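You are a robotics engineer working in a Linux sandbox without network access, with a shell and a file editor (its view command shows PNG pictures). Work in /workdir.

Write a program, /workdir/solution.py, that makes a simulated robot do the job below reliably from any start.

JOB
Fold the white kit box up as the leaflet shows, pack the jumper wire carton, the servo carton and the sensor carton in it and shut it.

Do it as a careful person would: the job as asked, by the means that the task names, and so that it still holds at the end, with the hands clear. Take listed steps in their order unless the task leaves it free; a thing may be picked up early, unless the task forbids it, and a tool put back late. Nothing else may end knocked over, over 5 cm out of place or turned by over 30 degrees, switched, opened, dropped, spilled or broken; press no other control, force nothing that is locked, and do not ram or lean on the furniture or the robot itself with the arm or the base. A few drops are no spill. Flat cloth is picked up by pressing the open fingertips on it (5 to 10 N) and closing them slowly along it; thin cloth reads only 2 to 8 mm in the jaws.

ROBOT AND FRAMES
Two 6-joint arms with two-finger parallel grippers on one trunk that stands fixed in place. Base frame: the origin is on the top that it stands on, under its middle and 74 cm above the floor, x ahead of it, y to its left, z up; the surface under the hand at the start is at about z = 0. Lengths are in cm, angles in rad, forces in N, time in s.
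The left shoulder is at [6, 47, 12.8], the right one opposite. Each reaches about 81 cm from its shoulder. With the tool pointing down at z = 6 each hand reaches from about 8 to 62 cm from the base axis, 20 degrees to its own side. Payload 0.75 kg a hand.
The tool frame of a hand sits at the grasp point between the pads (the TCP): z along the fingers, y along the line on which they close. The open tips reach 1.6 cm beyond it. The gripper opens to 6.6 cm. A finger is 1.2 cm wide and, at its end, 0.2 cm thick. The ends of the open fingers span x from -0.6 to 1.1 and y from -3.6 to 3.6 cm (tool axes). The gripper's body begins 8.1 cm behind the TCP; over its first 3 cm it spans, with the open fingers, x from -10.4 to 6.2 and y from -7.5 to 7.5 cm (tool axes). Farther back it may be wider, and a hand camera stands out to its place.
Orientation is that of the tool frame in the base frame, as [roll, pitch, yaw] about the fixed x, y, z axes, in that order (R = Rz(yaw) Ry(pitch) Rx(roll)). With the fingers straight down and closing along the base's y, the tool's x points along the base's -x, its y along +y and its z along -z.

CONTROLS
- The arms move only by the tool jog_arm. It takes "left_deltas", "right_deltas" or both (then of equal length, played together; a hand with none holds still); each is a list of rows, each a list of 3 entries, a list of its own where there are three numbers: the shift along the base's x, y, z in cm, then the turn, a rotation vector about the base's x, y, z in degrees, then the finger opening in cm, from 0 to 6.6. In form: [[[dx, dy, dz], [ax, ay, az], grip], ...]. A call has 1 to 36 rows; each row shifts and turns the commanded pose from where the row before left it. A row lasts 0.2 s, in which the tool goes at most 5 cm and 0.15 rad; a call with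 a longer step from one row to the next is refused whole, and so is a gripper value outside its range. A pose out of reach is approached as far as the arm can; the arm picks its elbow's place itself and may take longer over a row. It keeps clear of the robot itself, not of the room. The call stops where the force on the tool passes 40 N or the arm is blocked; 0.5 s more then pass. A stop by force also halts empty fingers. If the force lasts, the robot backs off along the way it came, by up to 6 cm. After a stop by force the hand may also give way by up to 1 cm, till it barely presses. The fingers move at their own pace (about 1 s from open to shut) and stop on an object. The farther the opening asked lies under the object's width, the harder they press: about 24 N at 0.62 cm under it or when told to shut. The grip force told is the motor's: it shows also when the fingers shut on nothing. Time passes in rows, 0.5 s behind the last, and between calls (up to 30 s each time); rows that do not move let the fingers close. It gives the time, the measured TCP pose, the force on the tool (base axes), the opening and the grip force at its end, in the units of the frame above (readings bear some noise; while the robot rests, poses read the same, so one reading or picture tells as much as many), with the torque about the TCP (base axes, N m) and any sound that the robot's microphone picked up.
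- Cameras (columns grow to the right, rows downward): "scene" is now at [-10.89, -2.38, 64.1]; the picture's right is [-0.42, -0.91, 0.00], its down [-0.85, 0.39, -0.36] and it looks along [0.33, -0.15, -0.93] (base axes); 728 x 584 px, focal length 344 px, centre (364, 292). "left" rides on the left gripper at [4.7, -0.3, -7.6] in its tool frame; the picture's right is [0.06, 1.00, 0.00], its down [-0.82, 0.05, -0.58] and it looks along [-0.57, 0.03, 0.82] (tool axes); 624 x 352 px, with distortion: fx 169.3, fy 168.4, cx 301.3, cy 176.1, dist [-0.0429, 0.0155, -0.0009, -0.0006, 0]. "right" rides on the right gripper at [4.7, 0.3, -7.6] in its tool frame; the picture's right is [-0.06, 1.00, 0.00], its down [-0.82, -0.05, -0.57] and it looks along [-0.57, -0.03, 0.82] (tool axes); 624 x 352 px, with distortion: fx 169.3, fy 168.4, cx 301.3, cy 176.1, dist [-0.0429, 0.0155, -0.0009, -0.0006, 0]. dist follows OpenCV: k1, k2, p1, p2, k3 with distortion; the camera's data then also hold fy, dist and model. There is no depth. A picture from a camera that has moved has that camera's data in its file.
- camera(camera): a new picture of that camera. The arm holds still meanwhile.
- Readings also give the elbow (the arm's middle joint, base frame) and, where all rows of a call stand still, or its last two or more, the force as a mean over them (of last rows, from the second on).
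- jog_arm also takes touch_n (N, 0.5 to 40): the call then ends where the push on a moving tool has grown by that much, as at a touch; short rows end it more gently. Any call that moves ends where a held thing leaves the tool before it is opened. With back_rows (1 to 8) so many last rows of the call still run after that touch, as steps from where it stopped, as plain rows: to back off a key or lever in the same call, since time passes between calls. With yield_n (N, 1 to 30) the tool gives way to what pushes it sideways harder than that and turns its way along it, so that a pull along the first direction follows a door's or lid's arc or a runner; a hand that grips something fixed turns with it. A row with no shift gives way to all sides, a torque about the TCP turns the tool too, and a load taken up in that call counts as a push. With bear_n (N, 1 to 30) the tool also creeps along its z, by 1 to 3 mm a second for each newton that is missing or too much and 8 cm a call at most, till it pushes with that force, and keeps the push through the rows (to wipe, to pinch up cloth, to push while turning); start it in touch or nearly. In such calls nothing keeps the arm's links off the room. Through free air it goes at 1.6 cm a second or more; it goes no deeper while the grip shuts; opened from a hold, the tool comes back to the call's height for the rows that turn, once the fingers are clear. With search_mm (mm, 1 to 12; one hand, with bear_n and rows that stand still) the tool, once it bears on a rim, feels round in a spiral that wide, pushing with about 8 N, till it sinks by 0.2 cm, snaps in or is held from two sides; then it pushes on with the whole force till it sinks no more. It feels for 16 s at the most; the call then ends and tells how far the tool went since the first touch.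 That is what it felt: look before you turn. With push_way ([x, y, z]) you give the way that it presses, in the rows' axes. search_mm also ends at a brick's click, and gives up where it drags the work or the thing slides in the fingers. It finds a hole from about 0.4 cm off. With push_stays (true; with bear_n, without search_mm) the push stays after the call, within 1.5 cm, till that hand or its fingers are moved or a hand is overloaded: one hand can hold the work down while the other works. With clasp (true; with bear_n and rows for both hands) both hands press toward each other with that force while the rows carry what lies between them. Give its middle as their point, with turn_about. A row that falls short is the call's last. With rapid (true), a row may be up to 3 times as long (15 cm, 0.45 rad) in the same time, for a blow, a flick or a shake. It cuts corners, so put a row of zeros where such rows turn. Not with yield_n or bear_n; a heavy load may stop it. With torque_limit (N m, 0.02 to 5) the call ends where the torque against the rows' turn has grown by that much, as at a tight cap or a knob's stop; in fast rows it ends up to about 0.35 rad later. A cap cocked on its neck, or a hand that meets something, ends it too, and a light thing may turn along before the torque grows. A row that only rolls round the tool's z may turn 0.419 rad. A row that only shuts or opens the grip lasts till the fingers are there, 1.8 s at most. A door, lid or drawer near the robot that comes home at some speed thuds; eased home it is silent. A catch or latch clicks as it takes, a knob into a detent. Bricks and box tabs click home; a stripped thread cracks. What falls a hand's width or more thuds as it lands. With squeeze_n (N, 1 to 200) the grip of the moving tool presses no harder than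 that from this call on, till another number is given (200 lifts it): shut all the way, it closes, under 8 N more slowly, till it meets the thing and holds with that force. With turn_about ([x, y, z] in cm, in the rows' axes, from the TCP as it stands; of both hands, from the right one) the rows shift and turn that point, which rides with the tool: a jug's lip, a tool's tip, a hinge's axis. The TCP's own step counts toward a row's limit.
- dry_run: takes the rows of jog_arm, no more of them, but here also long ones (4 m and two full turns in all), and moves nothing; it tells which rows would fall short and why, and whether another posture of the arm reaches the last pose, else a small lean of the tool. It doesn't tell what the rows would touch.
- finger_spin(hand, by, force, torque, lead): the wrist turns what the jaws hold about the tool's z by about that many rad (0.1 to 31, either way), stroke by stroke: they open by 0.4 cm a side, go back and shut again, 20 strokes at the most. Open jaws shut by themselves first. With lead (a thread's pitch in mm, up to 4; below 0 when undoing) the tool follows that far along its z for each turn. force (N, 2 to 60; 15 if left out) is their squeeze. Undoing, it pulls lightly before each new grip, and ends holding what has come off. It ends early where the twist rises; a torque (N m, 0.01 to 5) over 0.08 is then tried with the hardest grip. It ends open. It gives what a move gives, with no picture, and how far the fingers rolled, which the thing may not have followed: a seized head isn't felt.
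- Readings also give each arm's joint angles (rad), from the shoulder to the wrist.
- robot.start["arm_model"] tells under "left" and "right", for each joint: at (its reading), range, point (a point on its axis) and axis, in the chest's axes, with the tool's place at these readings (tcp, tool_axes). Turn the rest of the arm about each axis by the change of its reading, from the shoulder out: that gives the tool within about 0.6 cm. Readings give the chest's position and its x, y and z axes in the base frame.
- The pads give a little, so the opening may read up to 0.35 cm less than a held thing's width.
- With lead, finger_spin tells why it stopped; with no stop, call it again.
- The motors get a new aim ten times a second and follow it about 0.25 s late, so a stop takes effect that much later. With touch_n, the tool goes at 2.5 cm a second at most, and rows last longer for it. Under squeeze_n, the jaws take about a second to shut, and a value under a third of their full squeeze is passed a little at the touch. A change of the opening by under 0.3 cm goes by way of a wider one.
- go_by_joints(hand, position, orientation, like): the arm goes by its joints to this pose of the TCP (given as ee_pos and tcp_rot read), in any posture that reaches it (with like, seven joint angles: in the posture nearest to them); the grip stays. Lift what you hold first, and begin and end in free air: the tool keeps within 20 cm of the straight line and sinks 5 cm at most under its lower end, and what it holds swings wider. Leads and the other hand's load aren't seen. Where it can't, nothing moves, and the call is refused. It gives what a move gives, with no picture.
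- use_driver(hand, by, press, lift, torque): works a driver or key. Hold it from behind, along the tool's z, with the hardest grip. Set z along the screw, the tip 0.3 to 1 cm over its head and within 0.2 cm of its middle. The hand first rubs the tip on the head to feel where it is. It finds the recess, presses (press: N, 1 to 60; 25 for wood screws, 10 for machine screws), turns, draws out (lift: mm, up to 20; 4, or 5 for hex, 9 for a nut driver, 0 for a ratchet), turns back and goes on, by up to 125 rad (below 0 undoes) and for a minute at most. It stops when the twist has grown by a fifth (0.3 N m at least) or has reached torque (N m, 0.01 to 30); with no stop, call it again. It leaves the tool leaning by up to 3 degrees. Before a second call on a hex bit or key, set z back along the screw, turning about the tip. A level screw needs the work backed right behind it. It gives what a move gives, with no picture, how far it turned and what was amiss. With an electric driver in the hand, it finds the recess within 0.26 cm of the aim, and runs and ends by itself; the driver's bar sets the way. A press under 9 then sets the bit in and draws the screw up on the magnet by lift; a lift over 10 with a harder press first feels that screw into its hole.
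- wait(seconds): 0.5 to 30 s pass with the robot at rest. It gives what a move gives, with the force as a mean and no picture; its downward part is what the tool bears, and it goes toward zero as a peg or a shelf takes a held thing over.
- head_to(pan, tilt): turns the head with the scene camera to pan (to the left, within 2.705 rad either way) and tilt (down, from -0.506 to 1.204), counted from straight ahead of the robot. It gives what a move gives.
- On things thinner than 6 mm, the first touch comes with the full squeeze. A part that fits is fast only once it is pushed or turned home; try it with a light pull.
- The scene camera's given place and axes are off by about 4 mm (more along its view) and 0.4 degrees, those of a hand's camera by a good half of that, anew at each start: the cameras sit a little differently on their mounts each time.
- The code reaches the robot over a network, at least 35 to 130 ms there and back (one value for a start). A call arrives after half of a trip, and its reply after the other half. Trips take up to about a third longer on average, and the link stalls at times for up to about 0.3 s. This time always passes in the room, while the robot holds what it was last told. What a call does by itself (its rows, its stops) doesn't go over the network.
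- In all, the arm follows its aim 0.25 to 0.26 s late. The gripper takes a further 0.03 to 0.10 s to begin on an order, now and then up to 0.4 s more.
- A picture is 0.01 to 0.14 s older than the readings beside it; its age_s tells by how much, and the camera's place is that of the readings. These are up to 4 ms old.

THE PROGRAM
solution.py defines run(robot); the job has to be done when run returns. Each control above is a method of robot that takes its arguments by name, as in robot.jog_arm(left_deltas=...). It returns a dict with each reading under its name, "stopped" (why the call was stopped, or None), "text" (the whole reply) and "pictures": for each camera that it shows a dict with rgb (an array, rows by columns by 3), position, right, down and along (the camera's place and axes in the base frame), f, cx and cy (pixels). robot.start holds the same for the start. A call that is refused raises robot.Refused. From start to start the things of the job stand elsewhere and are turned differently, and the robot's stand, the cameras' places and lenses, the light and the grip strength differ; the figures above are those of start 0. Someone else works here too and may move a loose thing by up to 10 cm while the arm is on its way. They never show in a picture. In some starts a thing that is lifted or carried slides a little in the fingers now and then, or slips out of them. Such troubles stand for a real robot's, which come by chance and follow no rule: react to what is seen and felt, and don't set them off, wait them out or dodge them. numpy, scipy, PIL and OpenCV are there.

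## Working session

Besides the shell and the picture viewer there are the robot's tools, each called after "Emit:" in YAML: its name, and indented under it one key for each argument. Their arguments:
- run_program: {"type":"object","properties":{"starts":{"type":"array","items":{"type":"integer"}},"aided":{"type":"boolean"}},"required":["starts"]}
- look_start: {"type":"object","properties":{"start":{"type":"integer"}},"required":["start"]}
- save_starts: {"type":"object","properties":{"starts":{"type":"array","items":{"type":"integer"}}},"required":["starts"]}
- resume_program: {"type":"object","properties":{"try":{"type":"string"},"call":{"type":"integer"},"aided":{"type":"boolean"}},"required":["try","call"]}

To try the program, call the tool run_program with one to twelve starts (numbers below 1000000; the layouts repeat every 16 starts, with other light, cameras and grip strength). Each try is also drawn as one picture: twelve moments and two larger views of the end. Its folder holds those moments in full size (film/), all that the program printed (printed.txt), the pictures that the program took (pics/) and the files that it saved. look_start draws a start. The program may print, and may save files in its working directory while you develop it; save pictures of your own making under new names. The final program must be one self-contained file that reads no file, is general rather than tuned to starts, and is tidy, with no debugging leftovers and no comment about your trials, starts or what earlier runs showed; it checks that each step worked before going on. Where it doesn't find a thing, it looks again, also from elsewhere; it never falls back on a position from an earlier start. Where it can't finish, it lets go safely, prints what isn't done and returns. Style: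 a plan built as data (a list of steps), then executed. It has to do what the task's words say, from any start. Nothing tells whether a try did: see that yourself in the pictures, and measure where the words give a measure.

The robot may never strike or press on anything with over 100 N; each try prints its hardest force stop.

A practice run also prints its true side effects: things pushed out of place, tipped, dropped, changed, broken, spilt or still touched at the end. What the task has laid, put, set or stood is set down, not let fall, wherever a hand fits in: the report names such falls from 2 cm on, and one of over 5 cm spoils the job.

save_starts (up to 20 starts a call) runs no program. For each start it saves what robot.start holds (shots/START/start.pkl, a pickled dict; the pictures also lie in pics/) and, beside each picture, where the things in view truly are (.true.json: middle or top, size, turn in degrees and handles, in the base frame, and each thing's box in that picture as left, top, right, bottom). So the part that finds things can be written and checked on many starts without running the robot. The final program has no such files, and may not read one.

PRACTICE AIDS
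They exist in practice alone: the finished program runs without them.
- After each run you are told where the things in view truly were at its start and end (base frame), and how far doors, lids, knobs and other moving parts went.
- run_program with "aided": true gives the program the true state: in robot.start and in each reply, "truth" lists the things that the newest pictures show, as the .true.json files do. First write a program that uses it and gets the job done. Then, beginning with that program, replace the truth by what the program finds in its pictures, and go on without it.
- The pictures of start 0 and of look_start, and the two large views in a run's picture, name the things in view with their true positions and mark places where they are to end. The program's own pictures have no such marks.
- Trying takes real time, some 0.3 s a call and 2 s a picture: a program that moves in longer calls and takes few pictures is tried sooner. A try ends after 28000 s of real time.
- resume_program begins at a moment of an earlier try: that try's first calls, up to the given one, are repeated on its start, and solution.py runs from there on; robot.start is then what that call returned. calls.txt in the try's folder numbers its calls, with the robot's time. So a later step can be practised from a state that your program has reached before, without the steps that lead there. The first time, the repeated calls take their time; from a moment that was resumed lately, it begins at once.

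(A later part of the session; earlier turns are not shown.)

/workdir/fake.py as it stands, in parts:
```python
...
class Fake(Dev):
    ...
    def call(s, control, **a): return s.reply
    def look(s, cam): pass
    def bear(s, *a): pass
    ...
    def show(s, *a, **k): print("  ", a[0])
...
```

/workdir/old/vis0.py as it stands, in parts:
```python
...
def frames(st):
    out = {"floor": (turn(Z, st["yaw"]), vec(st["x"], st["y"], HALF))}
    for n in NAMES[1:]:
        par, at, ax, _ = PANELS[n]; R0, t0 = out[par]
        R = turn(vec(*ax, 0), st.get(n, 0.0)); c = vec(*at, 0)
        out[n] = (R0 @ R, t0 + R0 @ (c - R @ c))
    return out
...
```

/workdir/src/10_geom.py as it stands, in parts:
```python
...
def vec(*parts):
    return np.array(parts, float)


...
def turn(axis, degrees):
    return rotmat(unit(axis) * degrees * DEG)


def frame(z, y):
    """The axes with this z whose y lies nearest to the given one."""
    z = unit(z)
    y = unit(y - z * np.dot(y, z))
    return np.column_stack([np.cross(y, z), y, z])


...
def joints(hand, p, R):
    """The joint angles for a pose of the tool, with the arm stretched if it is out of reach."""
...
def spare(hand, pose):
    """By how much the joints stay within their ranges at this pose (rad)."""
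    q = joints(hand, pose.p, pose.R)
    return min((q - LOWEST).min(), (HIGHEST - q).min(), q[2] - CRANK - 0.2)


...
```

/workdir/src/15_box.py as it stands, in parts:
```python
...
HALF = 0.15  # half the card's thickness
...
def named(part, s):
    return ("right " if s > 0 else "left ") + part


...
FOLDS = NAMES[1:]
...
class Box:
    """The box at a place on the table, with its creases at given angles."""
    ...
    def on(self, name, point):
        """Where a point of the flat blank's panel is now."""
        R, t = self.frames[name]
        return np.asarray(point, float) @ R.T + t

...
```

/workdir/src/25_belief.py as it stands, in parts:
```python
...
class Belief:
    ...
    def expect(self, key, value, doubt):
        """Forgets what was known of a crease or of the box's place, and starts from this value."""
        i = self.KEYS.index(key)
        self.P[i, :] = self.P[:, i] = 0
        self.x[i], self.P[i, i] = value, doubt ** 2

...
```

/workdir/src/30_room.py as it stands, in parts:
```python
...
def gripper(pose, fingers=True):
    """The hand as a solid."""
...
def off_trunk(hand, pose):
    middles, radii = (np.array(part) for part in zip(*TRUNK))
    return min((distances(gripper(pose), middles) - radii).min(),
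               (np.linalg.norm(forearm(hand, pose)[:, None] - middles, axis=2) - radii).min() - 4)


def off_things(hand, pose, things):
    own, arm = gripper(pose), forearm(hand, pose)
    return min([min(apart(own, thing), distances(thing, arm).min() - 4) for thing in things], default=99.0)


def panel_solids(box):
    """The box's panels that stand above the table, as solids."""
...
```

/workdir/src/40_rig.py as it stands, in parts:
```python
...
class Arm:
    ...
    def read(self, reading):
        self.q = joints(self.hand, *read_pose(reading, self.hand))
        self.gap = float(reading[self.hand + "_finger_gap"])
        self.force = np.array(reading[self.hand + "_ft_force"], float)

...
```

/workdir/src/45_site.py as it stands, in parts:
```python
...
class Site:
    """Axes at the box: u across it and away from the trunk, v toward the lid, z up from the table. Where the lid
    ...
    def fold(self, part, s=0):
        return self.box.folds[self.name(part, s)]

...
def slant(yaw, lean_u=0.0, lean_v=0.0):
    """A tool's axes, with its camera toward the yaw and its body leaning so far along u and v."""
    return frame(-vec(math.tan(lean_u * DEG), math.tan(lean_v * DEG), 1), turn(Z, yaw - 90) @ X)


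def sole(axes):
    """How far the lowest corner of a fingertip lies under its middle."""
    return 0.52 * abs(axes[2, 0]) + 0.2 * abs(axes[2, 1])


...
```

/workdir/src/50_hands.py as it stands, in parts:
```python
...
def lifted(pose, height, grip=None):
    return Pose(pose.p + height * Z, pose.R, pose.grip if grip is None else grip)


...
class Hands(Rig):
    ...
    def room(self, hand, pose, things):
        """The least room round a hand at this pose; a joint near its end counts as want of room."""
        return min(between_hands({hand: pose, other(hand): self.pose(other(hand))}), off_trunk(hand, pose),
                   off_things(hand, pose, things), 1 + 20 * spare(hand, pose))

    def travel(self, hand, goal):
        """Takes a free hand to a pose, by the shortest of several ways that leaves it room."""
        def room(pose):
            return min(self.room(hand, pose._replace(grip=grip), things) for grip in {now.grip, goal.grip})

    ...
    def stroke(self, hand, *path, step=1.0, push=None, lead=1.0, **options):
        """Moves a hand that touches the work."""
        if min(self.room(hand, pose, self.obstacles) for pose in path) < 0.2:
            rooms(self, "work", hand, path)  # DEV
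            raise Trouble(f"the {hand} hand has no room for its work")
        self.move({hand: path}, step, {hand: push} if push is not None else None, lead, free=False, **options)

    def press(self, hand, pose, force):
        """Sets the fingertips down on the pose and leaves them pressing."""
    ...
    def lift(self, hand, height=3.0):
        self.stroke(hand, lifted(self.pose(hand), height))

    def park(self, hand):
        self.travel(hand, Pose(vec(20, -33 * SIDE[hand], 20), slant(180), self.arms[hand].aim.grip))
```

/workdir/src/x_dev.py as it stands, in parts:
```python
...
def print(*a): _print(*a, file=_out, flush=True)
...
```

Emit:
resume_program:
  try: "057_start13"
  call: 197
  aided: true

```text
start 13: the program ran to its end; ended at 797 s after 75 calls; force stops 0; side effects: none; picture: runs/058_start13/film.png
truly, at the start (base frame, cm): white kit box middle [18.2, 14.4, 0.2], turned -1.0 degrees; jumper wire carton middle [11.3, -16.4, 0.9], turned -61.0 degrees; white kit box inside top [18.2, 14.6, 0.3], turned -1.0 degrees; servo carton middle [1.3, -18.0, 1.0], turned -139.0 degrees; sensor carton middle [31.7, -15.8, 1.0], turned 161.0 degrees; box leaflet middle [48.7, 17.8, 13.3], turned -70.0 degrees; white kit box right side middle [29.9, 14.3, 0.2], turned to 0.0 degrees (shut 90.0, open 0.0); white kit box right front ear middle [29.8, 3.0, 0.2], turned to -0.0 degrees (shut 90.0, open 0.0); white kit box inner wall middle [18.0, -2.5, 0.2], turned to -0.0 degrees (shut 90.0, open 0.0); white kit box right back ear middle [30.1, 25.5, 0.2], turned to 0.0 degrees (shut 90.0, open 0.0); white kit box front wall middle [18.1, 3.2, 0.2], turned to -0.0 degrees (shut 90.0, open 0.0); white kit box wall top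 middle [18.0, 0.3, 0.2], turned to -0.0 degrees (shut 90.0, open 0.0); white kit box back wall middle [18.4, 25.7, 0.2], turned to -0.0 degrees (shut 90.0, open 0.0); label printer power button middle [48.1, -40.2, 8.3], slid to -0.0 (shut 0.0, open 0.2); white kit box right lid wing middle [29.2, 36.6, 0.2], turned to 0.0 degrees (shut 90.0, open 0.0); white kit box left side middle [6.5, 14.6, 0.2], turned to 0.0 degrees (shut 90.0, open 0.0)
truly, at the end (base frame, cm): white kit box middle [20.3, -6.0, 0.2], turned -3.0 degrees; jumper wire carton middle [16.6, -4.5, 1.2], turned 86.0 degrees; white kit box inside top [20.3, -5.9, 0.3], turned -3.0 degrees; servo carton middle [23.1, -1.7, 1.3], turned 87.0 degrees; sensor carton middle [22.8, -8.8, 1.3], turned 87.0 degrees; white kit box lid flap middle [22.0, 23.5, 2.2], turned to 102.2 degrees (shut 90.0, open 0.0); white kit box wall top middle [19.8, -14.4, 5.3], turned to 80.3 degrees (shut 90.0, open 0.0); white kit box front wall middle [19.8, -14.7, 2.7], turned to 89.5 degrees (shut 90.0, open 0.0); white kit box left lid wing middle [13.2, 16.7, 2.1], turned to 98.6 degrees (shut 90.0, open 0.0); white kit box inner wall middle [19.8, -14.0, 2.9], turned to 98.8 degrees (shut 90.0, open 0.0); white kit box lid middle [21.6, 15.9, 0.2], turned to -0.0 degrees (shut 90.0, open 0.0); white kit box right lid wing middle [29.8, 15.7, 2.1], turned to 103.0 degrees (shut 90.0, open 0.0); white kit box right side middle [29.4, -6.6, 2.7], turned to 90.1 degrees (shut 90.0, open 0.0); white kit box left side middle [11.2, -5.5, 2.7], turned to 90.0 degrees (shut 90.0, open 0.0); white kit box back wall middle [20.9, 5.2, 0.2], turned to 0.0 degrees (shut 90.0, open 0.0); box leaflet middle [50.1, 17.9, 13.3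], turned -72.0 degrees
truly, parts that move: white kit box right side turns from 90 (shut) to 0 (open) degrees: 0 at the start, 0 to 90.1 on the way, 90.1 at the end; white kit box right front ear turns from 90 (shut) to 0 (open) degrees: -0 at the start, -0 to -0 on the way, -0 at the end; white kit box inner wall turns from 90 (shut) to 0 (open) degrees: -0 at the start, -0 to 100.2 on the way, 98.8 at the end; white kit box right back ear turns from 90 (shut) to 0 (open) degrees: 0 at the start, 0 to 88.8 on the way, 88.7 at the end; white kit box front wall turns from 90 (shut) to 0 (open) degrees: -0 at the start, -0 to 89.6 on the way, 89.5 at the end; white kit box wall top turns from 90 (shut) to 0 (open) degrees: -0 at the start, -0 to 80.3 on the way, 80.3 at the end; white kit box back wall turns from 90 (shut) to 0 (open) degrees: -0 at the start, -0.1 to -0 on the way, 0 at the end; label printer power button slides from 0 (shut) to 2 (open) mm: -0 at the start, -0 to -0 on the way, -0 at the end
```

```bash
cd /workdir; ./last
```

```text
== /workdir/runs/058_start13
resumed 567.3 567.5
#200 578s pinched (21.9,11.2,2.0,t0) I=100.2  |r [-0.1  -8.62  2.78] F=[2 5 8] g=0.8
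#203 591s SHIFT (22.0,-6.0,1.0,t0) I=98.9 
#214 612s pressed [ 0.44 -0.01 -0.17] -0.03 0.23 0.29 0.41 (19.8,-5.8,-1.0,t0)   |l [13.15 22.13 -0.03] F=[19 -2  1] g=6.6 |r [-4.88 22.19  0.33] F=[-5  3 16] g=0.0
#215 614s arc (19.5,-5.8,-2.0,t0)   |l [11.05 22.4   2.37] F=[ 10 -10  -4] g=6.6
#218 622s over 164.9 (19.5,-5.8,-2.0,t0)   |l [ 5.65 22.29  1.06] F=[ 2 -1  4] g=3.0
#226 631s pressed [ 0.48  0.02 -0.17] -0.02 -0.04 0.0 0.09 (19.1,-5.8,-2.0,t0)   |l [12.84 22.09 -0.01] F=[26 -8  0] g=6.6 |r [-5.16 22.2   0.35] F=[-6 -4 15] g=0.0
#227 633s arc (19.2,-5.7,-1.0,t0) W+=41.2  |l [12.02 21.95  2.75] F=[ 17 -10  -3] g=6.6
#230 641s over 154.0 (19.2,-5.7,-1.0,t0) W+=157.2  |l [ 6.21 22.44  1.45] F=[7 1 8] g=3.0
#231 642s bear 161.1 (19.2,-5.7,-1.0,t0) W+=164.5  |l [ 6.06 22.43  1.13] F=[5 1 8] g=3.0
#233 670s off (19.2,-5.7,-1.0,t0) W+=103.1 
#245 692s pressed [-0.57 -0.02 -0.19] -0.06 -0.05 0.17 0.14 (20.2,-5.8,-2.0,t0) W-=1.3  |l [-12.72  22.06  -0.04] F=[-12  -7   0] g=6.6 |r [ 5.01 22.02  0.59] F=[ 3 -5 13] g=0.0
#246 694s arc (20.4,-5.8,-3.0,t0) W-=39.1  |l [-11.91  22.04   2.63] F=[ -6   0 -11] g=6.6
#249 702s over 156.8 (20.4,-5.8,-3.0,t0) W-=156.7  |l [-5.88 21.76  1.46] F=[-3 -3 10] g=3.0
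#250 703s bear 158.6 (20.4,-5.8,-3.0,t0) W-=159.3  |l [-5.81 21.8   1.38] F=[-3 -4  8] g=3.0
#252 731s off (20.4,-5.8,-3.0,t0) W-=98.6 
#261 746s pressed [-0.08  0.72 -0.18] -0.03 -0.04 (20.3,-5.9,-3.0,t0)   |l [-0.1  34.22 -0.05] F=[-10  25   8] g=6.6 |r [-0.17 18.28  0.45] F=[ 2  3 15] g=0.0
#262 749s arc (20.3,-5.9,-3.0,t0) P=9.0  |l [-0.11 32.46  3.14] F=[ 1  0 -9] g=6.6
#265 757s over 166.9 (20.3,-5.9,-3.0,t0) P=166.9  |l [-0.01 26.79  1.  ] F=[0 3 8] g=3.0
#267 785s off (20.3,-5.9,-3.0,t0) P=102.2 
#272 797s FLAP (20.3,-6.0,-3.0,t0)  
```

```bash
cd /workdir
cat >> src/75_lid.py <<'E'

    def on_lid(self, back, lid, along, under=0.0):
        """The point on the lid's outer face, so far from its crease."""
        return Box(0, 0, 0, {"back": back, "lid": lid}).on("lid", (0, 13.74 + along, -HALF - under))

    def raise_lid(self):
        site, rest = self.site, self.site.fold("flap")
        hand = site.back

        def front(grip):
            return site.pose(vec(0, -8.3, 2.8), slant(0), grip)

        def pinch(back, grip):
            shape = Box(0, 0, 0, {"back": back, "flap": rest - 4})
            return self.site.pose(shape.on("flap", (0, 32.3, 0)), slant(180, 0, 90 - rest + 4 - back), grip)

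        self.travel(site.front, lifted(front(3), 4))
        self.look(site.front); site = self.site
        self.stroke(site.front, front(3), *[front(0)] * 4); self.show("held", site.front)
        self.travel(hand, lifted(pinch(0, 3), 4))
        self.look(hand)
        self.stroke(hand, pinch(0, 3), *[pinch(0, 0)] * 4); self.show("pinched", hand)
        self.stroke(hand, *[pinch(a, 0) for a in np.linspace(3, 39, 13)], step=1.5); self.show("lifted", hand)
        self.stroke(hand, *[pinch(a, 0) for a in np.linspace(35, 20, 4)], *[pinch(20, 3)] * 3, step=1.5)
        pose = pinch(20, 3)
        self.stroke(hand, pose._replace(p=pose.p - 4 * pose.R[:, 2])); self.look(hand); self.show("let go", hand)

    def shut_lid(self):
        hand = self.site.back

        def poke(back, lid, along, under=0.3):
            return self.site.pose(self.on_lid(back, lid, along, under), slant(90, 0, 30))

        def below(back, under):
            return self.site.pose(self.on_lid(back, 0, 16.45) + under * vec(0, -0.1, -1) + 0.3 * Y, slant(90, 0, 30))

        start = self.site.fold("back")
        self.travel(hand, self.site.pose(self.on_lid(start, 0, 16.45) + vec(0, 3, -2), slant(90, 0, 30)))
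        self.stroke(hand, below(start, 3.5)); self.show("below", hand)
        for a, b in ((start, 45), (45, 70), (70, 88)):
            self.stroke(hand, *[below(t, 3.5 - t / 60) for t in np.linspace(a, b, 6)], step=1.5); self.show(f"back {b}", hand)
        self.stroke(hand, *[poke(89, a, 14) for a in (5, 10, 15)], step=1.5); self.look(hand); self.show("lid 15", hand)
        front = self.pose(self.site.front)
        self.stroke(self.site.front, *[front._replace(grip=3)] * 3, lifted(front, 4, 3)); self.park(self.site.front)
        for a, b in ((15, 40), (40, 60), (60, 72), (72, 80), (80, 86), (86, 91)):
            self.stroke(hand, *[poke(89, t, 14) for t in np.linspace(a, b, 5)[1:]]); self.look("scene"); self.show(f"lid {b}", hand)
        self.bear(hand, -5 * Z); self.show("press", hand)
        self.call("wait", seconds=3)
        self.lift(hand, 1); self.show("up1", hand)
        self.lift(hand, 6); self.look("scene"); self.show("up", hand)
E
cat > exp/e21.py <<'E'
def experiment(A):
    S = A.site; F, L = S.front, S.back
    A.raise_lid(); A.shut_lid(); A.park(L); A.look("scene"); A.show("SHUT")
E
cp runs/058_start13/state.pkl state.pkl; ./mk e21; python3 fake.py e21 058 2>&1 | tail -24
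```

```text
   held
   pinched
   lifted
   let go
   below
   back 45
   back 70
   back 88
   lid 15
   lid 40
   lid 60
   lid 72
   lid 80
   lid 86
   lid 91
   press
   up1
   up
   SHUT
ok 1.1 s
```

Emit:
resume_program:
  try: "058_start13"
  call: 272
  aided: true

```text
start 13: the program ran to its end; ended at 828 s after 11 calls; force stops 1, the hardest at 89 N; side effects: pack box front is still touched; pack box inner is still touched; picture: runs/059_start13/film.png
truly, at the start (base frame, cm): white kit box middle [18.2, 14.4, 0.2], turned -1.0 degrees; jumper wire carton middle [11.3, -16.4, 0.9], turned -61.0 degrees; white kit box inside top [18.2, 14.6, 0.3], turned -1.0 degrees; servo carton middle [1.3, -18.0, 1.0], turned -139.0 degrees; sensor carton middle [31.7, -15.8, 1.0], turned 161.0 degrees; box leaflet middle [48.7, 17.8, 13.3], turned -70.0 degrees; white kit box right side middle [29.9, 14.3, 0.2], turned to 0.0 degrees (shut 90.0, open 0.0); white kit box right front ear middle [29.8, 3.0, 0.2], turned to -0.0 degrees (shut 90.0, open 0.0); white kit box inner wall middle [18.0, -2.5, 0.2], turned to -0.0 degrees (shut 90.0, open 0.0); white kit box right back ear middle [30.1, 25.5, 0.2], turned to 0.0 degrees (shut 90.0, open 0.0); white kit box front wall middle [18.1, 3.2, 0.2], turned to -0.0 degrees (shut 90.0, open 0.0); white kit box wall top middle [18.0, 0.3, 0.2], turned to -0.0 degrees (shut 90.0, open 0.0); white kit box back wall middle [18.4, 25.7, 0.2], turned to -0.0 degrees (shut 90.0, open 0.0); label printer power button middle [48.1, -40.2, 8.3], slid to -0.0 (shut 0.0, open 0.2); white kit box right lid wing middle [29.2, 36.6, 0.2], turned to 0.0 degrees (shut 90.0, open 0.0); white kit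 box left side middle [6.5, 14.6, 0.2], turned to 0.0 degrees (shut 90.0, open 0.0)
truly, at the end (base frame, cm): white kit box middle [20.3, -5.7, 0.2], turned -3.0 degrees; jumper wire carton middle [16.6, -4.2, 1.2], turned 87.0 degrees; white kit box inside top [20.3, -5.6, 0.3], turned -3.0 degrees; servo carton middle [23.1, -1.5, 1.3], turned 87.0 degrees; sensor carton middle [22.8, -8.5, 1.3], turned 87.0 degrees; white kit box wall top middle [19.9, -14.1, 5.3], turned to 80.7 degrees (shut 90.0, open 0.0); white kit box inner wall middle [19.9, -13.7, 2.9], turned to 99.8 degrees (shut 90.0, open 0.0); white kit box front wall middle [19.8, -14.4, 2.7], turned to 89.6 degrees (shut 90.0, open 0.0); white kit box lid flap middle [21.8, 24.0, 2.6], turned to 98.3 degrees (shut 90.0, open 0.0); white kit box left side middle [11.1, -5.3, 2.7], turned to 90.0 degrees (shut 90.0, open 0.0); white kit box lid middle [21.4, 16.2, 0.4], turned to -2.4 degrees (shut 90.0, open 0.0); white kit box right side middle [29.4, -6.2, 2.7], turned to 90.1 degrees (shut 90.0, open 0.0); white kit box right lid wing middle [29.7, 16.1, 2.4], turned to 103.0 degrees (shut 90.0, open 0.0); white kit box left lid wing middle [13.0, 16.9, 2.4], turned to 98.5 degrees (shut 90.0, open 0.0); white kit box left back ear middle [14.4, 3.0, 2.7], turned to 88.6 degrees (shut 90.0, open 0.0); white kit box right back ear middle [27.0, 2.3, 2.7], turned to 88.7 degrees (shut 90.0, open 0.0)
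truly, parts that move: white kit box right side turns from 90 (shut) to 0 (open) degrees: 0 at the start, 0 to 90.1 on the way, 90.1 at the end; white kit box right front ear turns from 90 (shut) to 0 (open) degrees: -0 at the start, -0 to -0 on the way, -0 at the end; white kit box inner wall turns from 90 (shut) to 0 (open) degrees: -0 at the start, -0 to 100.2 on the way, 99.8 at the end; white kit box right back ear turns from 90 (shut) to 0 (open) degrees: 0 at the start, 0 to 88.8 on the way, 88.7 at the end; white kit box front wall turns from 90 (shut) to 0 (open) degrees: -0 at the start, -0 to 90 on the way, 89.6 at the end; white kit box wall top turns from 90 (shut) to 0 (open) degrees: -0 at the start, -0 to 80.7 on the way, 80.7 at the end; white kit box back wall turns from 90 (shut) to 0 (open) degrees: -0 at the start, -0.1 to -0 on the way, 0 at the end; label printer power button slides from 0 (shut) to 2 (open) mm: -0 at the start, -0 to -0 on the way, -0 at the end
```

```bash
cd /workdir; ./last
```

```text
== /workdir/runs/059_start13
resumed 797.1 797.3
#275 808s held (20.3,-5.8,-3.0,t0)   |r [-0.02 -8.51  2.54] F=[0 0 7] g=0.8
#278 813s pinched (20.3,-5.8,-3.0,t0) P=97.3  |l [ 0.15 29.73  2.25] F=[ 2 -2  6] g=0.2
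#279 816s lifted (20.3,-5.7,-3.0,t1) L=14.0 P=95.8  |l [ 0.07 23.66 14.99] F=[-5 16 -3] g=0.2
#282 821s let go (20.3,-5.7,-3.0,t0) L=-2.4 P=98.3  |l [ 0.05 25.74 12.93] F=[-5 13 -4] g=3.0
   ! 827.9 ['stopped in row 27 (left hand): the force on the tool passed its limit at 89 N (the readings are from after the stop); the commanded pose is now the me']
tart, 0, 16.45) + vec(0, 3, -2), slant(90, 0, 30)))
  File "solution.py", line 904, in travel
    self.move({hand: best[1]}, step=4)
  File "solution.py", line 1326, in move
    ok = super().move(*a, **k); s.mark(); return ok
  File "solution.py", line 752, in move
    cut = self.jog(**moving, **options)
  File "solution.py", line 769, in jog
    raise Trouble(f"a move was stopped ({stopped})")
<run_path>.Trouble: a move was stopped (stopped in row 27 (left hand): the force on the tool passed its limit at 89 N (the readings are from after the stop); the commanded pose is now the measured one)
```

```bash
cd /workdir
python3 - <<'E'
from dev import *
for x,y in ((20.3,-5.8),(24,-12)):
 S=Site(Box(x,y,0))
 for s in (1,-1):
  for yaw in (90,-90):
    out=[]
    for B,L in ((0,0),(30,0),(60,0),(85,0),(90,15)):
        sh=Box(0,0,0,{'back':B,'lid':L,named('wing',s):96}); pt=sh.on(named('wing',s),(10.7*s,21.5,0))
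        ok=[l for l in range(-100,61,5) if (lambda p:spare('left',p)>0.02 and off_trunk('left',p)>0.5)(S.pose(pt,turn(X,-l)@slant(yaw),0))]
        out.append((B+L,ok and (ok[0],ok[-1],len(ok)*5-5-ok[-1]+ok[0])))
    print(x,y,s,yaw,out)
E
```

```text
20.3 -5.8 1 90 [(0, (-60, 60, 0)), (30, (-45, 60, 0)), (60, (-30, 60, 0)), (85, (-15, 60, 0)), (105, (-5, 60, 0))]
20.3 -5.8 1 -90 [(0, (-60, 60, 0)), (30, (-45, 60, 0)), (60, (-30, 60, 0)), (85, (-15, 60, 0)), (105, (-10, 60, 0))]
20.3 -5.8 -1 90 [(0, (-65, 55, 0)), (30, (-50, 60, 0)), (60, (-35, 60, 0)), (85, (-25, 60, 0)), (105, (-20, 60, 0))]
20.3 -5.8 -1 -90 [(0, (-5, 60, 0)), (30, (0, 60, 0)), (60, (10, 60, 0)), (85, (15, 60, 0)), (105, (20, 60, 0))]
24 -12 1 90 [(0, (-40, 60, 0)), (30, (-30, 60, 0)), (60, (-10, 60, 0)), (85, (10, 60, 0)), (105, (15, 60, 0))]
24 -12 1 -90 [(0, (-45, 60, 0)), (30, (-30, 60, 0)), (60, (-10, 60, 0)), (85, (5, 60, 0)), (105, (15, 60, 0))]
24 -12 -1 90 [(0, (-50, 60, 0)), (30, (-40, 60, 0)), (60, (-25, 60, 0)), (85, (-10, 60, 0)), (105, (0, 60, 0))]
24 -12 -1 -90 [(0, (-50, 60, 0)), (30, (-40, 60, 0)), (60, (-25, 60, 0)), (85, (-10, 60, 0)), (105, (0, 60, 0))]
```

```bash
cd /workdir; python3 - <<'E'
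s=open('src/75_lid.py').read()
i=s.index('    def raise_lid')
s=s[:i]+'''    def shut_lid(self, s=1, yaw=-90):
        """One hand lifts the lid by a wing, till the other can get behind it and push it over."""
        site, rest = self.site, self.site.fold("wing", s)
        lifter, hand = site.front, site.back

        def pinch(back, grip):
            shape = Box(0, 0, 0, {"back": back, named("wing", s): rest})
            axes = shape.frames["lid"][0] @ slant(yaw, s * (90 - rest), -25)
            return self.site.pose(shape.on(named("wing", s), (10.6 * s, 24, 0)), axes, grip)

        def poke(back, lid, along, under=0.3):
            return self.site.pose(self.on_lid(back, lid, along, under), slant(90, 0, 30))

        def below(back, under, off=0.3):
            return self.site.pose(self.on_lid(back, 0, 16.45) + vec(0, off - 0.1 * under, -under), slant(90, 0, 30))

        self.travel(lifter, lifted(pinch(0, 3), 4))
        self.look(lifter)
        self.stroke(lifter, pinch(0, 3), *[pinch(0, 0)] * 4); self.show("pinched", lifter)
        self.stroke(lifter, *[pinch(a, 0) for a in np.linspace(5, 50, 10)], step=1.5); self.show("lifted", lifter)
        self.belief.expect("back", 50, 3)
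        self.look("scene"); self.show("seen")
        self.travel(hand, below(50, 3.5, 3))
        self.look(hand)
        self.stroke(hand, below(50, 3.5, 1)); self.show("below", hand)
        self.stroke(lifter, *[pinch(50, 3)] * 3)
        pose = pinch(50, 3)
        self.stroke(lifter, pose._replace(p=pose.p - 6 * pose.R[:, 2]), step=2); self.look("scene"); self.show("let go", hand)
        self.park(lifter)
        for a, b in ((50, 70), (70, 88)):
            self.stroke(hand, *[below(t, 3.5 - (t - 50) / 35) for t in np.linspace(a, b, 6)], step=1.5); self.look("scene"); self.show(f"back {b}", hand)
        for a, b in ((0, 15), (15, 40), (40, 60), (60, 72), (72, 80), (80, 86), (86, 91)):
            self.stroke(hand, *[poke(89, t, 14) for t in np.linspace(a, b, 5)[1:]]); self.look("scene"); self.show(f"lid {b}", hand)
        self.bear(hand, -5 * Z); self.show("press", hand)
        self.call("wait", seconds=3)
        self.lift(hand, 1); self.look("scene"); self.show("up1", hand)
        self.lift(hand, 6); self.look("scene"); self.show("up", hand)
'''
open('src/75_lid.py','w').write(s)
s=open('src/50_hands.py').read()
s=s.replace("off_things(hand, pose, things), 1 + 20 * spare(hand, pose))","off_things(hand, pose, things), 1 + 20 * spare(hand, pose), 1.2 + gripper(pose).points[:, 2].min())")
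open('src/50_hands.py','w').write(s)
E
cat > exp/e21.py <<'E'
def experiment(A):
    S = A.site; F, L = S.front, S.back
    A.shut_lid(); A.park(L); A.look("scene"); A.show("SHUT")
E
cp runs/058_start13/state.pkl state.pkl; ./mk e21; python3 fake.py e21 058 2>&1 | tail -24;  python3 - <<'E'
import os; os.chdir('/workdir')
from dev import *
S=Site(Box(20.3,-5.8,-3))
for s in (1,-1):
 for yaw in (90,-90):
  print(s,yaw)
  for b in range(0,61,10):
    shape = Box(0, 0, 0, {"back": b, named("wing", s): 100})
    axes = shape.frames["lid"][0] @ slant(yaw, s * -10, -25)
    p=S.pose(shape.on(named("wing", s), (10.6 * s, 24, 0)), axes, 0); print('  ',b,joints('right',p.p,p.R),round(off_trunk('right',p),1), round(off_things('right',p,panel_solids(Box(20.3,-5.8,-3,{n:90 for n in FOLDS if 'side' in n or 'ear' in n or n in ('front','top','inner')}))),1))
E
```

```text
   room goal hands 5.6 trunk 16.9 spare -0.08
Traceback (most recent call last):
  File "/workdir/fake.py", line 27, in <module>
    t0 = time.time(); experiment(A); print("ok %.1f s" % (time.time() - t0))
                      ~~~~~~~~~~^^^
  File "solution", line 1342, in experiment
  File "solution", line 1226, in shut_lid
  File "solution", line 883, in travel
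Trouble: the right hand has no room where it has to go
1 90
   0 [ 1.23  1.06  0.54 -0.03  1.08  2.89] 17.3 2.5
   10 [1.21 0.83 0.96 0.04 0.72 2.86] 18.9 2.3
   20 [1.18 0.69 1.23 0.19 0.44 2.73] 18.5 2.4
   30 [1.16 0.58 1.45 0.74 0.21 2.2 ] 17.9 2.0
   40 [1.13 0.5  1.64 2.14 0.23 0.83] 17.4 1.3
   50 [1.1  0.45 1.79 2.58 0.48 0.4 ] 17.1 0.4
   60 [1.07 0.44 1.93 2.71 0.75 0.28] 16.9 0.1
1 -90
   0 [ 1.23  1.13  0.41 -0.03  1.15 -0.25] 16.9 6.9
   10 [ 1.21  0.85  0.91  0.03  0.75 -0.28] 19.0 6.1
   20 [ 1.19  0.7   1.2   0.18  0.46 -0.39] 18.7 5.5
   30 [ 1.16  0.58  1.43  0.67  0.22 -0.87] 18.0 4.9
   40 [ 1.13  0.5   1.62  2.07  0.22 -2.24] 17.5 4.7
   50 [ 1.1   0.45  1.78  2.56  0.46 -2.72] 17.2 4.5
   60 [ 1.07  0.43  1.92  2.7   0.74 -2.85] 17.0 4.0
-1 90
   0 [1.39 0.92 0.82 0.25 1.   2.89] 8.8 2.5
   10 [1.38 0.74 1.13 0.36 0.71 2.75] 8.4 2.3
   20 [1.37 0.61 1.38 0.6  0.47 2.48] 7.0 2.4
   30 [1.36 0.5  1.58 1.19 0.31 1.87] 5.7 2.0
   40 [1.35 0.43 1.77 2.05 0.35 0.99] 4.8 1.3
   50 [1.33 0.38 1.93 2.47 0.56 0.54] 4.1 0.4
   60 [1.32 0.37 2.06 2.65 0.83 0.33] 3.7 0.1
-1 -90
   0 [ 1.39  0.95  0.76  0.24  1.04 -0.24] 10.4 6.9
   10 [ 1.38  0.76  1.09  0.35  0.74 -0.38] 8.9 6.1
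   20 [ 1.37  0.61  1.35  0.58  0.49 -0.63] 7.3 5.5
   30 [ 1.36  0.5   1.56  1.14  0.32 -1.21] 6.0 4.9
   40 [ 1.35  0.42  1.75  2.    0.34 -2.1 ] 5.0 4.7
   50 [ 1.33  0.37  1.92  2.46  0.55 -2.58] 4.3 4.5
   60 [ 1.32  0.35  2.06  2.64  0.81 -2.8 ] 3.9 4.0
```

```bash
cd /workdir; python3 - <<'E'
from dev import *
S=Site(Box(20.3,-5.8,-3))
s=-1
for yaw in (90,-90):
  print(s,yaw)
  for b in range(0,61,10):
    shape = Box(0, 0, 0, {"back": b, named("wing", s): 118})
    axes = shape.frames["lid"][0] @ slant(yaw, s * -28, -27)
    p=S.pose(shape.on(named("wing", s), (10.9 * s, 22.5, 0)), axes, 0); print('  ',b,joints('right',p.p,p.R),round(spare('right',lifted(p,4)),2),round(off_trunk('right',p),1), axes[:,1]@shape.frames[named('wing',s)][0][:,2])
E
```

```text
-1 90
   0 [1.28 0.93 0.86 0.62 1.09 2.57] 0.3 11.0 0.9770226217847396
   10 [1.26 0.78 1.13 0.8  0.88 2.32] 0.46 9.9 0.9770226217847395
   20 [1.24 0.66 1.35 1.06 0.75 1.99] 0.58 8.8 0.9770226217847396
   30 [1.22 0.58 1.54 1.4  0.69 1.59] 0.6 8.0 0.9770226217847396
   40 [1.2  0.52 1.7  1.74 0.74 1.18] 0.61 7.5 0.9770226217847395
   50 [1.18 0.48 1.84 2.   0.87 0.84] 0.71 7.3 0.9770226217847396
   60 [1.16 0.48 1.95 2.17 1.06 0.59] 0.8 7.5 0.9770226217847395
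-1 -90
   0 [ 1.28  0.96  0.8   0.61  1.11 -0.55] 0.27 11.4 -0.9770226217847395
   10 [ 1.26  0.79  1.09  0.78  0.9  -0.8 ] 0.44 10.2 -0.9770226217847396
   20 [ 1.24  0.67  1.32  1.04  0.76 -1.12] 0.57 9.1 -0.9770226217847396
   30 [ 1.22  0.58  1.52  1.37  0.7  -1.52] 0.6 8.2 -0.9770226217847396
   40 [ 1.2   0.51  1.69  1.72  0.74 -1.93] 0.61 7.7 -0.9770226217847395
   50 [ 1.18  0.47  1.83  1.99  0.87 -2.28] 0.71 7.4 -0.9770226217847396
   60 [ 1.16  0.47  1.95  2.17  1.05 -2.54] 0.57 7.6 -0.9770226217847395
```

```bash
cd /workdir; python3 - <<'E'
s=open('src/75_lid.py').read()
s=s.replace("def shut_lid(self, s=1, yaw=-90):","def shut_lid(self, s=-1, flip=1):")
s=s.replace('''            shape = Box(0, 0, 0, {"back": back, named("wing", s): rest})
            axes = shape.frames["lid"][0] @ slant(yaw, s * (90 - rest), -25)
            return self.site.pose(shape.on(named("wing", s), (10.6 * s, 24, 0)), axes, grip)
''','''            shape = Box(0, 0, 0, {"back": back, named("wing", s): 116})
            axes = shape.frames[named("wing", s)][0] @ frame(vec(-s, 0.45, 0), flip * s * Z)
            return self.site.pose(shape.on(named("wing", s), (11.0 * s, 22.5, 0)), axes, grip)
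''').replace("lifted(pinch(0, 3), 4)","lifted(pinch(0, 3.4), 4)").replace("self.stroke(lifter, pinch(0, 3),","self.stroke(lifter, pinch(0, 3.4),")
open('src/75_lid.py','w').write(s)
E
./mk e21; python3 fake.py e21 058 2>&1 | tail -24
```

```text
   pinched
   lifted
   seen
   below
   let go
   back 70
   back 88
   lid 15
   lid 40
   lid 60
   lid 72
   lid 80
   lid 86
   lid 91
   press
   up1
   up
   SHUT
ok 1.3 s
```

Emit:
resume_program:
  try: "058_start13"
  call: 272
  aided: true

```text
start 13: the program ran to its end; ended at 860 s after 38 calls; force stops 0; side effects: none; picture: runs/060_start13/film.png
truly, at the start (base frame, cm): white kit box middle [18.2, 14.4, 0.2], turned -1.0 degrees; jumper wire carton middle [11.3, -16.4, 0.9], turned -61.0 degrees; white kit box inside top [18.2, 14.6, 0.3], turned -1.0 degrees; servo carton middle [1.3, -18.0, 1.0], turned -139.0 degrees; sensor carton middle [31.7, -15.8, 1.0], turned 161.0 degrees; box leaflet middle [48.7, 17.8, 13.3], turned -70.0 degrees; white kit box right side middle [29.9, 14.3, 0.2], turned to 0.0 degrees (shut 90.0, open 0.0); white kit box right front ear middle [29.8, 3.0, 0.2], turned to -0.0 degrees (shut 90.0, open 0.0); white kit box inner wall middle [18.0, -2.5, 0.2], turned to -0.0 degrees (shut 90.0, open 0.0); white kit box right back ear middle [30.1, 25.5, 0.2], turned to 0.0 degrees (shut 90.0, open 0.0); white kit box front wall middle [18.1, 3.2, 0.2], turned to -0.0 degrees (shut 90.0, open 0.0); white kit box wall top middle [18.0, 0.3, 0.2], turned to -0.0 degrees (shut 90.0, open 0.0); white kit box back wall middle [18.4, 25.7, 0.2], turned to -0.0 degrees (shut 90.0, open 0.0); label printer power button middle [48.1, -40.2, 8.3], slid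 to -0.0 (shut 0.0, open 0.2); white kit box right lid wing middle [29.2, 36.6, 0.2], turned to 0.0 degrees (shut 90.0, open 0.0); white kit box left side middle [6.5, 14.6, 0.2], turned to 0.0 degrees (shut 90.0, open 0.0)
truly, at the end (base frame, cm): white kit box middle [17.1, -11.9, 0.2], turned -8.0 degrees; jumper wire carton middle [13.5, -10.2, 1.2], turned 82.0 degrees; white kit box inside top [17.1, -11.8, 0.3], turned -8.0 degrees; servo carton middle [20.3, -8.0, 1.3], turned 81.0 degrees; sensor carton middle [19.4, -14.9, 1.3], turned 82.0 degrees; white kit box wall top middle [15.9, -20.2, 5.3], turned to 80.3 degrees (shut 90.0, open 0.0); white kit box front wall middle [15.8, -20.5, 2.7], turned to 89.5 degrees (shut 90.0, open 0.0); white kit box inner wall middle [15.9, -19.8, 2.9], turned to 98.7 degrees (shut 90.0, open 0.0); white kit box lid flap middle [21.4, 16.9, 4.5], turned to 102.0 degrees (shut 90.0, open 0.0); white kit box right side middle [26.2, -13.3, 2.7], turned to 90.1 degrees (shut 90.0, open 0.0); white kit box left lid wing middle [12.0, 10.9, 3.3], turned to 98.7 degrees (shut 90.0, open 0.0); white kit box lid middle [20.3, 9.7, 1.4], turned to 8.5 degrees (shut 90.0, open 0.0); white kit box left side middle [8.1, -10.6, 2.7], turned to 90.0 degrees (shut 90.0, open 0.0); white kit box right lid wing middle [28.5, 8.5, 3.3], turned to 102.9 degrees (shut 90.0, open 0.0); label printer power button middle [48.1, -40.2, 8.3], slid to -0.0 (shut 0.0, open 0.2); white kit box right back ear middle [24.6, -4.6, 2.7], turned to 88.6 degrees (shut 90.0, open 0.0)
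truly, parts that move: white kit box right side turns from 90 (shut) to 0 (open) degrees: 0 at the start, 0 to 90.1 on the way, 90.1 at the end; white kit box right front ear turns from 90 (shut) to 0 (open) degrees: -0 at the start, -0 to 89.6 on the way, 89.6 at the end; white kit box inner wall turns from 90 (shut) to 0 (open) degrees: -0 at the start, -0 to 98.8 on the way, 98.7 at the end; white kit box right back ear turns from 90 (shut) to 0 (open) degrees: 0 at the start, 0 to 88.7 on the way, 88.6 at the end; white kit box front wall turns from 90 (shut) to 0 (open) degrees: -0 at the start, -0 to 89.5 on the way, 89.5 at the end; white kit box wall top turns from 90 (shut) to 0 (open) degrees: -0 at the start, -0 to 80.3 on the way, 80.3 at the end; white kit box back wall turns from 90 (shut) to 0 (open) degrees: -0 at the start, -0 to 14 on the way, -0 at the end; label printer power button slides from 0 (shut) to 2 (open) mm: -0 at the start, -0 to -0 on the way, -0 at the end
```

```bash
cd /workdir; ./last
```

```text
== /workdir/runs/060_start13
resumed 797.1 797.3
#275 806s pinched (20.0,-6.0,-3.0,t0) W-=114.9  |r [-7.41 22.58  2.22] F=[1 5 4] g=0.2
#276 809s lifted (20.1,-7.7,-1.0,t5) B=14.0 L=27.9  |r [-7.06 18.12 11.55] F=[ 5 15 -6] g=0.2
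#277 809s seen (20.1,-7.7,-1.0,t5)  
#280 815s below (17.6,-9.1,-9.0,t7) B=11.0 W-=122.7  |l [-0.5  25.11 13.1 ] F=[-5 16  2] g=0.0
#283 819s let go (17.1,-11.9,-8.0,t0) B=-0.0 L=8.5 W-=98.7  |l [ 0.12 27.9  13.14] F=[-3  0 -4] g=0.0
#286 829s back 70 (17.1,-11.9,-8.0,t0)   |l [ 0.1  16.2  17.47] F=[-7 11 -5] g=0.0
#288 831s back 88 (17.1,-11.9,-8.0,t0)   |l [ 0.08  9.7  19.46] F=[-6 13 -6] g=0.0
#290 833s lid 15 (17.1,-11.9,-8.0,t0)   |l [ 0.15  5.81 19.14] F=[-7 14 -5] g=0.0
#292 836s lid 40 (17.1,-11.9,-8.0,t0)   |l [ 0.14  0.31 16.61] F=[-8 19 -6] g=0.0
#294 838s lid 60 (17.1,-11.9,-8.0,t0)   |l [ 0.13 -3.02 13.14] F=[-7 19 -3] g=0.0
#296 840s lid 72 (17.1,-11.9,-8.0,t0)   |l [ 0.06 -4.64 10.83] F=[-1  2  4] g=0.0
#298 842s lid 80 (17.1,-11.9,-8.0,t0)   |l [ 0.11 -5.02  8.61] F=[ 3 -4  5] g=0.0
#300 844s lid 86 (17.1,-11.9,-8.0,t0)   |l [ 0.08 -5.25  7.  ] F=[-2  6  3] g=0.0
#302 845s lid 91 (17.1,-11.9,-8.0,t0)   |l [ 0.05 -5.32  6.04] F=[ 2 -4  5] g=0.0
#303 846s press (17.1,-11.9,-8.0,t0)   |l [-0.01 -5.18  5.02] F=[0 0 4] g=0.0
#306 851s up1 (17.1,-11.9,-8.0,t0)   |l [-0.14 -5.02  5.17] F=[-1  5 -7] g=0.0
#308 853s up (17.1,-11.9,-8.0,t0)   |l [-0.11 -5.03 10.26] F=[ 0  2 -8] g=0.0
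#310 860s SHUT (17.1,-11.9,-8.0,t0)  
```

```bash
cd /workdir
python3 - <<'E'
s=open('src/75_lid.py').read()
i=s.index('    def shut_lid')
s=s[:i]+'''    def raise_lid(self):
        """Lifts the lid by its flap, so that it stays ajar."""
        site, rest = self.site, self.site.fold("flap")
        hand = site.back

        def pinch(lid, grip):
            shape = Box(0, 0, 0, {"lid": lid, "flap": rest - 3})
            return self.site.pose(shape.on("flap", (0, 32.3, 0)), slant(180, 0, 93 - rest - 0.9 * lid), grip)

        axes = slant(90, 0, -30)
        self.travel(site.front, lifted(site.pose(vec(0, -8.4, 5.4 + sole(axes)), axes), 2))
        self.look(site.front)
        self.press(site.front, self.site.pose(vec(0, -8.4, 5.4 + sole(axes)), axes), 14); self.show("held", site.front)
        self.travel(hand, lifted(pinch(0, 3), 4))
        self.look(hand)
        self.stroke(hand, pinch(0, 3), *[pinch(0, 0)] * 4); self.show("pinched", hand)
        self.stroke(hand, *[pinch(a, 0) for a in np.linspace(4, 46, 12)], step=1.5); self.look("scene"); self.show("lifted", hand)
        self.call("wait", seconds=5)
        self.stroke(hand, *[pinch(a, 0) for a in np.linspace(40, 22, 4)], *[pinch(22, 3)] * 3, step=1.5)
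        pose = pinch(22, 3)
        self.stroke(hand, pose._replace(p=pose.p - 4 * pose.R[:, 2])); self.look("scene"); self.show("let go", hand)

    def shut_lid(self):
        hand, lifter = self.site.back, self.site.front

        def poke(back, lid, off=0.0):
            way = turn(X, max(65, back + lid))
            return self.site.pose(self.on_lid(back, lid, 16.45) - 3.0 * way @ Y - (0.5 + off) * way @ Z, slant(-90, 0, 45))

        def over(a, b):
            self.stroke(hand, *[poke(*state) for state in np.linspace(a, b, 6)[1:]], step=1.2); self.look("scene"); self.show(str(b), hand, lifter)

        start = (self.site.fold("back"), max(13, self.site.fold("lid")))
        self.travel(hand, lifted(poke(*start, 3), 2))
        self.look(hand)
        self.stroke(hand, lifted(poke(*start, 3), 1), poke(*start)); self.show("below", hand)
        states = [start, (25, 20), (55, 15), (80, 10), (89, 15), (89, 35), (89, 52)]
        for a, b in zip(states, states[1:]):
            over(a, b)
        front = self.pose(lifter)
        self.stroke(lifter, front._replace(p=front.p + self.site.R @ vec(0, -0.5, 1.5)), front._replace(p=front.p + self.site.R @ vec(0, -8, 2))); self.park(lifter)
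        states = [(89, 52), (89, 70), (89, 80), (89, 86), (89, 91)]
        for a, b in zip(states, states[1:]):
            over(a, b)
        self.bear(hand, -5 * Z); self.show("press", hand)
        self.call("wait", seconds=3)
        self.lift(hand, 1.5); self.look("scene"); self.show("up1", hand)
        self.lift(hand, 6); self.look("scene"); self.show("up", hand)
'''
open('src/75_lid.py','w').write(s)
E
cat > exp/e21.py <<'E'
def experiment(A):
    S = A.site; F, L = S.front, S.back
    A.raise_lid(); A.shut_lid(); A.park(L); A.look("scene"); A.show("SHUT")
E
cp runs/058_start13/state.pkl state.pkl; ./mk e21; python3 fake.py e21 058 2>&1 | tail -24
```

```text
   held
   pinched
   lifted
   let go
   below
   (25, 20)
   (55, 15)
   (80, 10)
   (89, 15)
   (89, 35)
   (89, 52)
   (89, 70)
   (89, 80)
   (89, 86)
   (89, 91)
   press
   up1
   up
   SHUT
ok 0.9 s
```

Emit:
resume_program:
  try: "058_start13"
  call: 272
  aided: true

```text
start 13: the program ran to its end; ended at 877 s after 48 calls; force stops 0; side effects: none; picture: runs/061_start13/film.png
truly, at the start (base frame, cm): white kit box middle [18.2, 14.4, 0.2], turned -1.0 degrees; jumper wire carton middle [11.3, -16.4, 0.9], turned -61.0 degrees; white kit box inside top [18.2, 14.6, 0.3], turned -1.0 degrees; servo carton middle [1.3, -18.0, 1.0], turned -139.0 degrees; sensor carton middle [31.7, -15.8, 1.0], turned 161.0 degrees; box leaflet middle [48.7, 17.8, 13.3], turned -70.0 degrees; white kit box right side middle [29.9, 14.3, 0.2], turned to 0.0 degrees (shut 90.0, open 0.0); white kit box right front ear middle [29.8, 3.0, 0.2], turned to -0.0 degrees (shut 90.0, open 0.0); white kit box inner wall middle [18.0, -2.5, 0.2], turned to -0.0 degrees (shut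 90.0, open 0.0); white kit box right back ear middle [30.1, 25.5, 0.2], turned to 0.0 degrees (shut 90.0, open 0.0); white kit box front wall middle [18.1, 3.2, 0.2], turned to -0.0 degrees (shut 90.0, open 0.0); white kit box wall top middle [18.0, 0.3, 0.2], turned to -0.0 degrees (shut 90.0, open 0.0); white kit box back wall middle [18.4, 25.7, 0.2], turned to -0.0 degrees (shut 90.0, open 0.0); label printer power button middle [48.1, -40.2, 8.3], slid to -0.0 (shut 0.0, open 0.2); white kit box right lid wing middle [29.2, 36.6, 0.2], turned to 0.0 degrees (shut 90.0, open 0.0); white kit box left side middle [6.5, 14.6, 0.2], turned to 0.0 degrees (shut 90.0, open 0.0)
truly, at the end (base frame, cm): white kit box middle [20.4, -6.0, 0.2], turned -4.0 degrees; jumper wire carton middle [16.7, -4.4, 1.2], turned 86.0 degrees; white kit box inside top [20.4, -5.8, 0.3], turned -4.0 degrees; servo carton middle [23.2, -1.7, 1.3], turned 86.0 degrees; sensor carton middle [22.9, -8.8, 1.3], turned 87.0 degrees; white kit box lid flap middle [22.1, 21.8, 7.9], turned to 98.9 degrees (shut 90.0, open 0.0); white kit box wall top middle [19.8, -14.3, 5.3], turned to 80.5 degrees (shut 90.0, open 0.0); white kit box left lid wing middle [13.3, 15.5, 5.1], turned to 98.5 degrees (shut 90.0, open 0.0); white kit box lid middle [21.7, 15.3, 3.1], turned to 21.4 degrees (shut 90.0, open 0.0); white kit box front wall middle [19.8, -14.6, 2.7], turned to 89.5 degrees (shut 90.0, open 0.0); white kit box inner wall middle [19.9, -13.9, 2.9], turned to 98.5 degrees (shut 90.0, open 0.0); white kit box right lid wing middle [29.9, 14.4, 5.0], turned to 102.9 degrees (shut 90.0, open 0.0); white kit box right side middle [29.5, -6.6, 2.7], turned to 90.1 degrees (shut 90.0, open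 0.0); white kit box left side middle [11.2, -5.4, 2.7], turned to 90.0 degrees (shut 90.0, open 0.0); white kit box back wall middle [21.1, 5.2, 0.2], turned to -0.0 degrees (shut 90.0, open 0.0); box leaflet middle [50.1, 17.9, 13.3], turned -72.0 degrees
truly, parts that move: white kit box right side turns from 90 (shut) to 0 (open) degrees: 0 at the start, 0 to 90.1 on the way, 90.1 at the end; white kit box right front ear turns from 90 (shut) to 0 (open) degrees: -0 at the start, -0 to 90 on the way, 90 at the end; white kit box inner wall turns from 90 (shut) to 0 (open) degrees: -0 at the start, -0 to 98.8 on the way, 98.5 at the end; white kit box right back ear turns from 90 (shut) to 0 (open) degrees: 0 at the start, 0 to 88.7 on the way, 88.7 at the end; white kit box front wall turns from 90 (shut) to 0 (open) degrees: -0 at the start, -0 to 90.5 on the way, 89.5 at the end; white kit box wall top turns from 90 (shut) to 0 (open) degrees: -0 at the start, -0 to 80.5 on the way, 80.5 at the end; white kit box back wall turns from 90 (shut) to 0 (open) degrees: -0 at the start, -0.2 to 14.1 on the way, -0 at the end; label printer power button slides from 0 (shut) to 2 (open) mm: -0 at the start, -0 to -0 on the way, -0 at the end
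```

```bash
cd /workdir; ./last
```

```text
== /workdir/runs/061_start13
resumed 797.1 797.3
#276 805s held (20.3,-6.0,-3.0,t0)   |r [-0.08 -8.57  5.48] F=[-1 -2 12] g=0.0
#279 810s pinched (20.3,-6.0,-3.0,t0) P=98.2  |l [ 0.15 29.62  2.23] F=[ 0 -2  5] g=0.2
#281 813s lifted (20.3,-6.0,-4.0,t0) B=4.0 L=40.5  |l [ 0.04 23.55 13.21] F=[-5 19  1] g=0.2
#285 824s let go (20.4,-6.0,-4.0,t0) B=-0.0 L=17.3  |l [ 0.05 25.76 11.48] F=[-1  3 -8] g=3.0
   ! 830.3 ["left hand out of reach, approached as far as the arm can: row 23 (row 23: the arm would meet the robot's body; short by 0.5 cm and 0.105 rad)"]
#290 834s below (20.4,-6.0,-4.0,t0)   |l [ 0.07 28.81  1.88] F=[-7  5  4] g=0.0
#292 837s (25, 20) (20.4,-6.0,-4.0,t0) B=9.4 L=37.7  |l [-0.11 24.24 10.95] F=[ 0  2 -8] g=0.0 |r [-0.08 -8.57  5.47] F=[-1 -3 11] g=0.0
#294 840s (55, 15) (20.4,-6.0,-4.0,t0) B=14.1 L=66.1  |l [ 0.07 16.8  16.71] F=[-5  9 -2] g=0.0 |r [-0.07 -8.58  5.47] F=[-1 -3 11] g=0.0
#296 842s (80, 10) (20.4,-6.0,-4.0,t0) B=-0.2 L=21.4  |l [-0.04 10.25 18.77] F=[-4 11 -3] g=0.0 |r [-0.06 -8.57  5.51] F=[ 0 -2 11] g=0.0
#298 844s (89, 15) (20.4,-6.0,-4.0,t0)   |l [-0.02  6.09 18.74] F=[-5 11 -2] g=0.0 |r [-0.06 -8.58  5.51] F=[-1 -2 10] g=0.0
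#300 846s (89, 35) (20.4,-6.0,-4.0,t0)   |l [ 0.03  1.72 17.01] F=[-5 12 -2] g=0.0 |r [-0.06 -8.58  5.51] F=[-2 -1 12] g=0.0
#302 848s (89, 52) (20.4,-6.0,-4.0,t0)   |l [ 0.   -1.41 14.5 ] F=[-5 13  1] g=0.0 |r [-0.07 -8.58  5.51] F=[-1 -2 11] g=0.0
#306 858s (89, 70) (20.4,-6.0,-4.0,t0)   |l [ 0.09 -3.7  10.96] F=[-4 13  1] g=0.0 |r [  0.89 -27.05  18.42] F=[1 3 3] g=0.0
#308 859s (89, 80) (20.4,-6.0,-4.0,t0)   |l [ 0.03 -4.45  8.87] F=[-3 10  2] g=0.0 |r [  0.88 -27.06  18.41] F=[1 2 1] g=0.0
#310 861s (89, 86) (20.4,-6.0,-4.0,t0)   |l [ 0.02 -4.68  7.29] F=[ 2 -3  5] g=0.0 |r [  0.88 -27.07  18.4 ] F=[2 2 3] g=0.0
#312 863s (89, 91) (20.4,-6.0,-4.0,t0)   |l [-0.06 -4.78  6.17] F=[ 2 -3  6] g=0.0 |r [  0.88 -27.07  18.39] F=[1 2 2] g=0.0
#313 864s press (20.4,-6.0,-4.0,t0)   |l [-0.17 -4.43  5.31] F=[ 1 -2  5] g=0.0
#316 869s up1 (20.4,-6.0,-4.0,t0)   |l [-0.21 -4.26  6.06] F=[-1  2 -8] g=0.0
#318 871s up (20.4,-6.0,-4.0,t0)   |l [-0.24 -4.23 11.51] F=[-1  1 -8] g=0.0
#320 877s SHUT (20.4,-6.0,-4.0,t0)  
```

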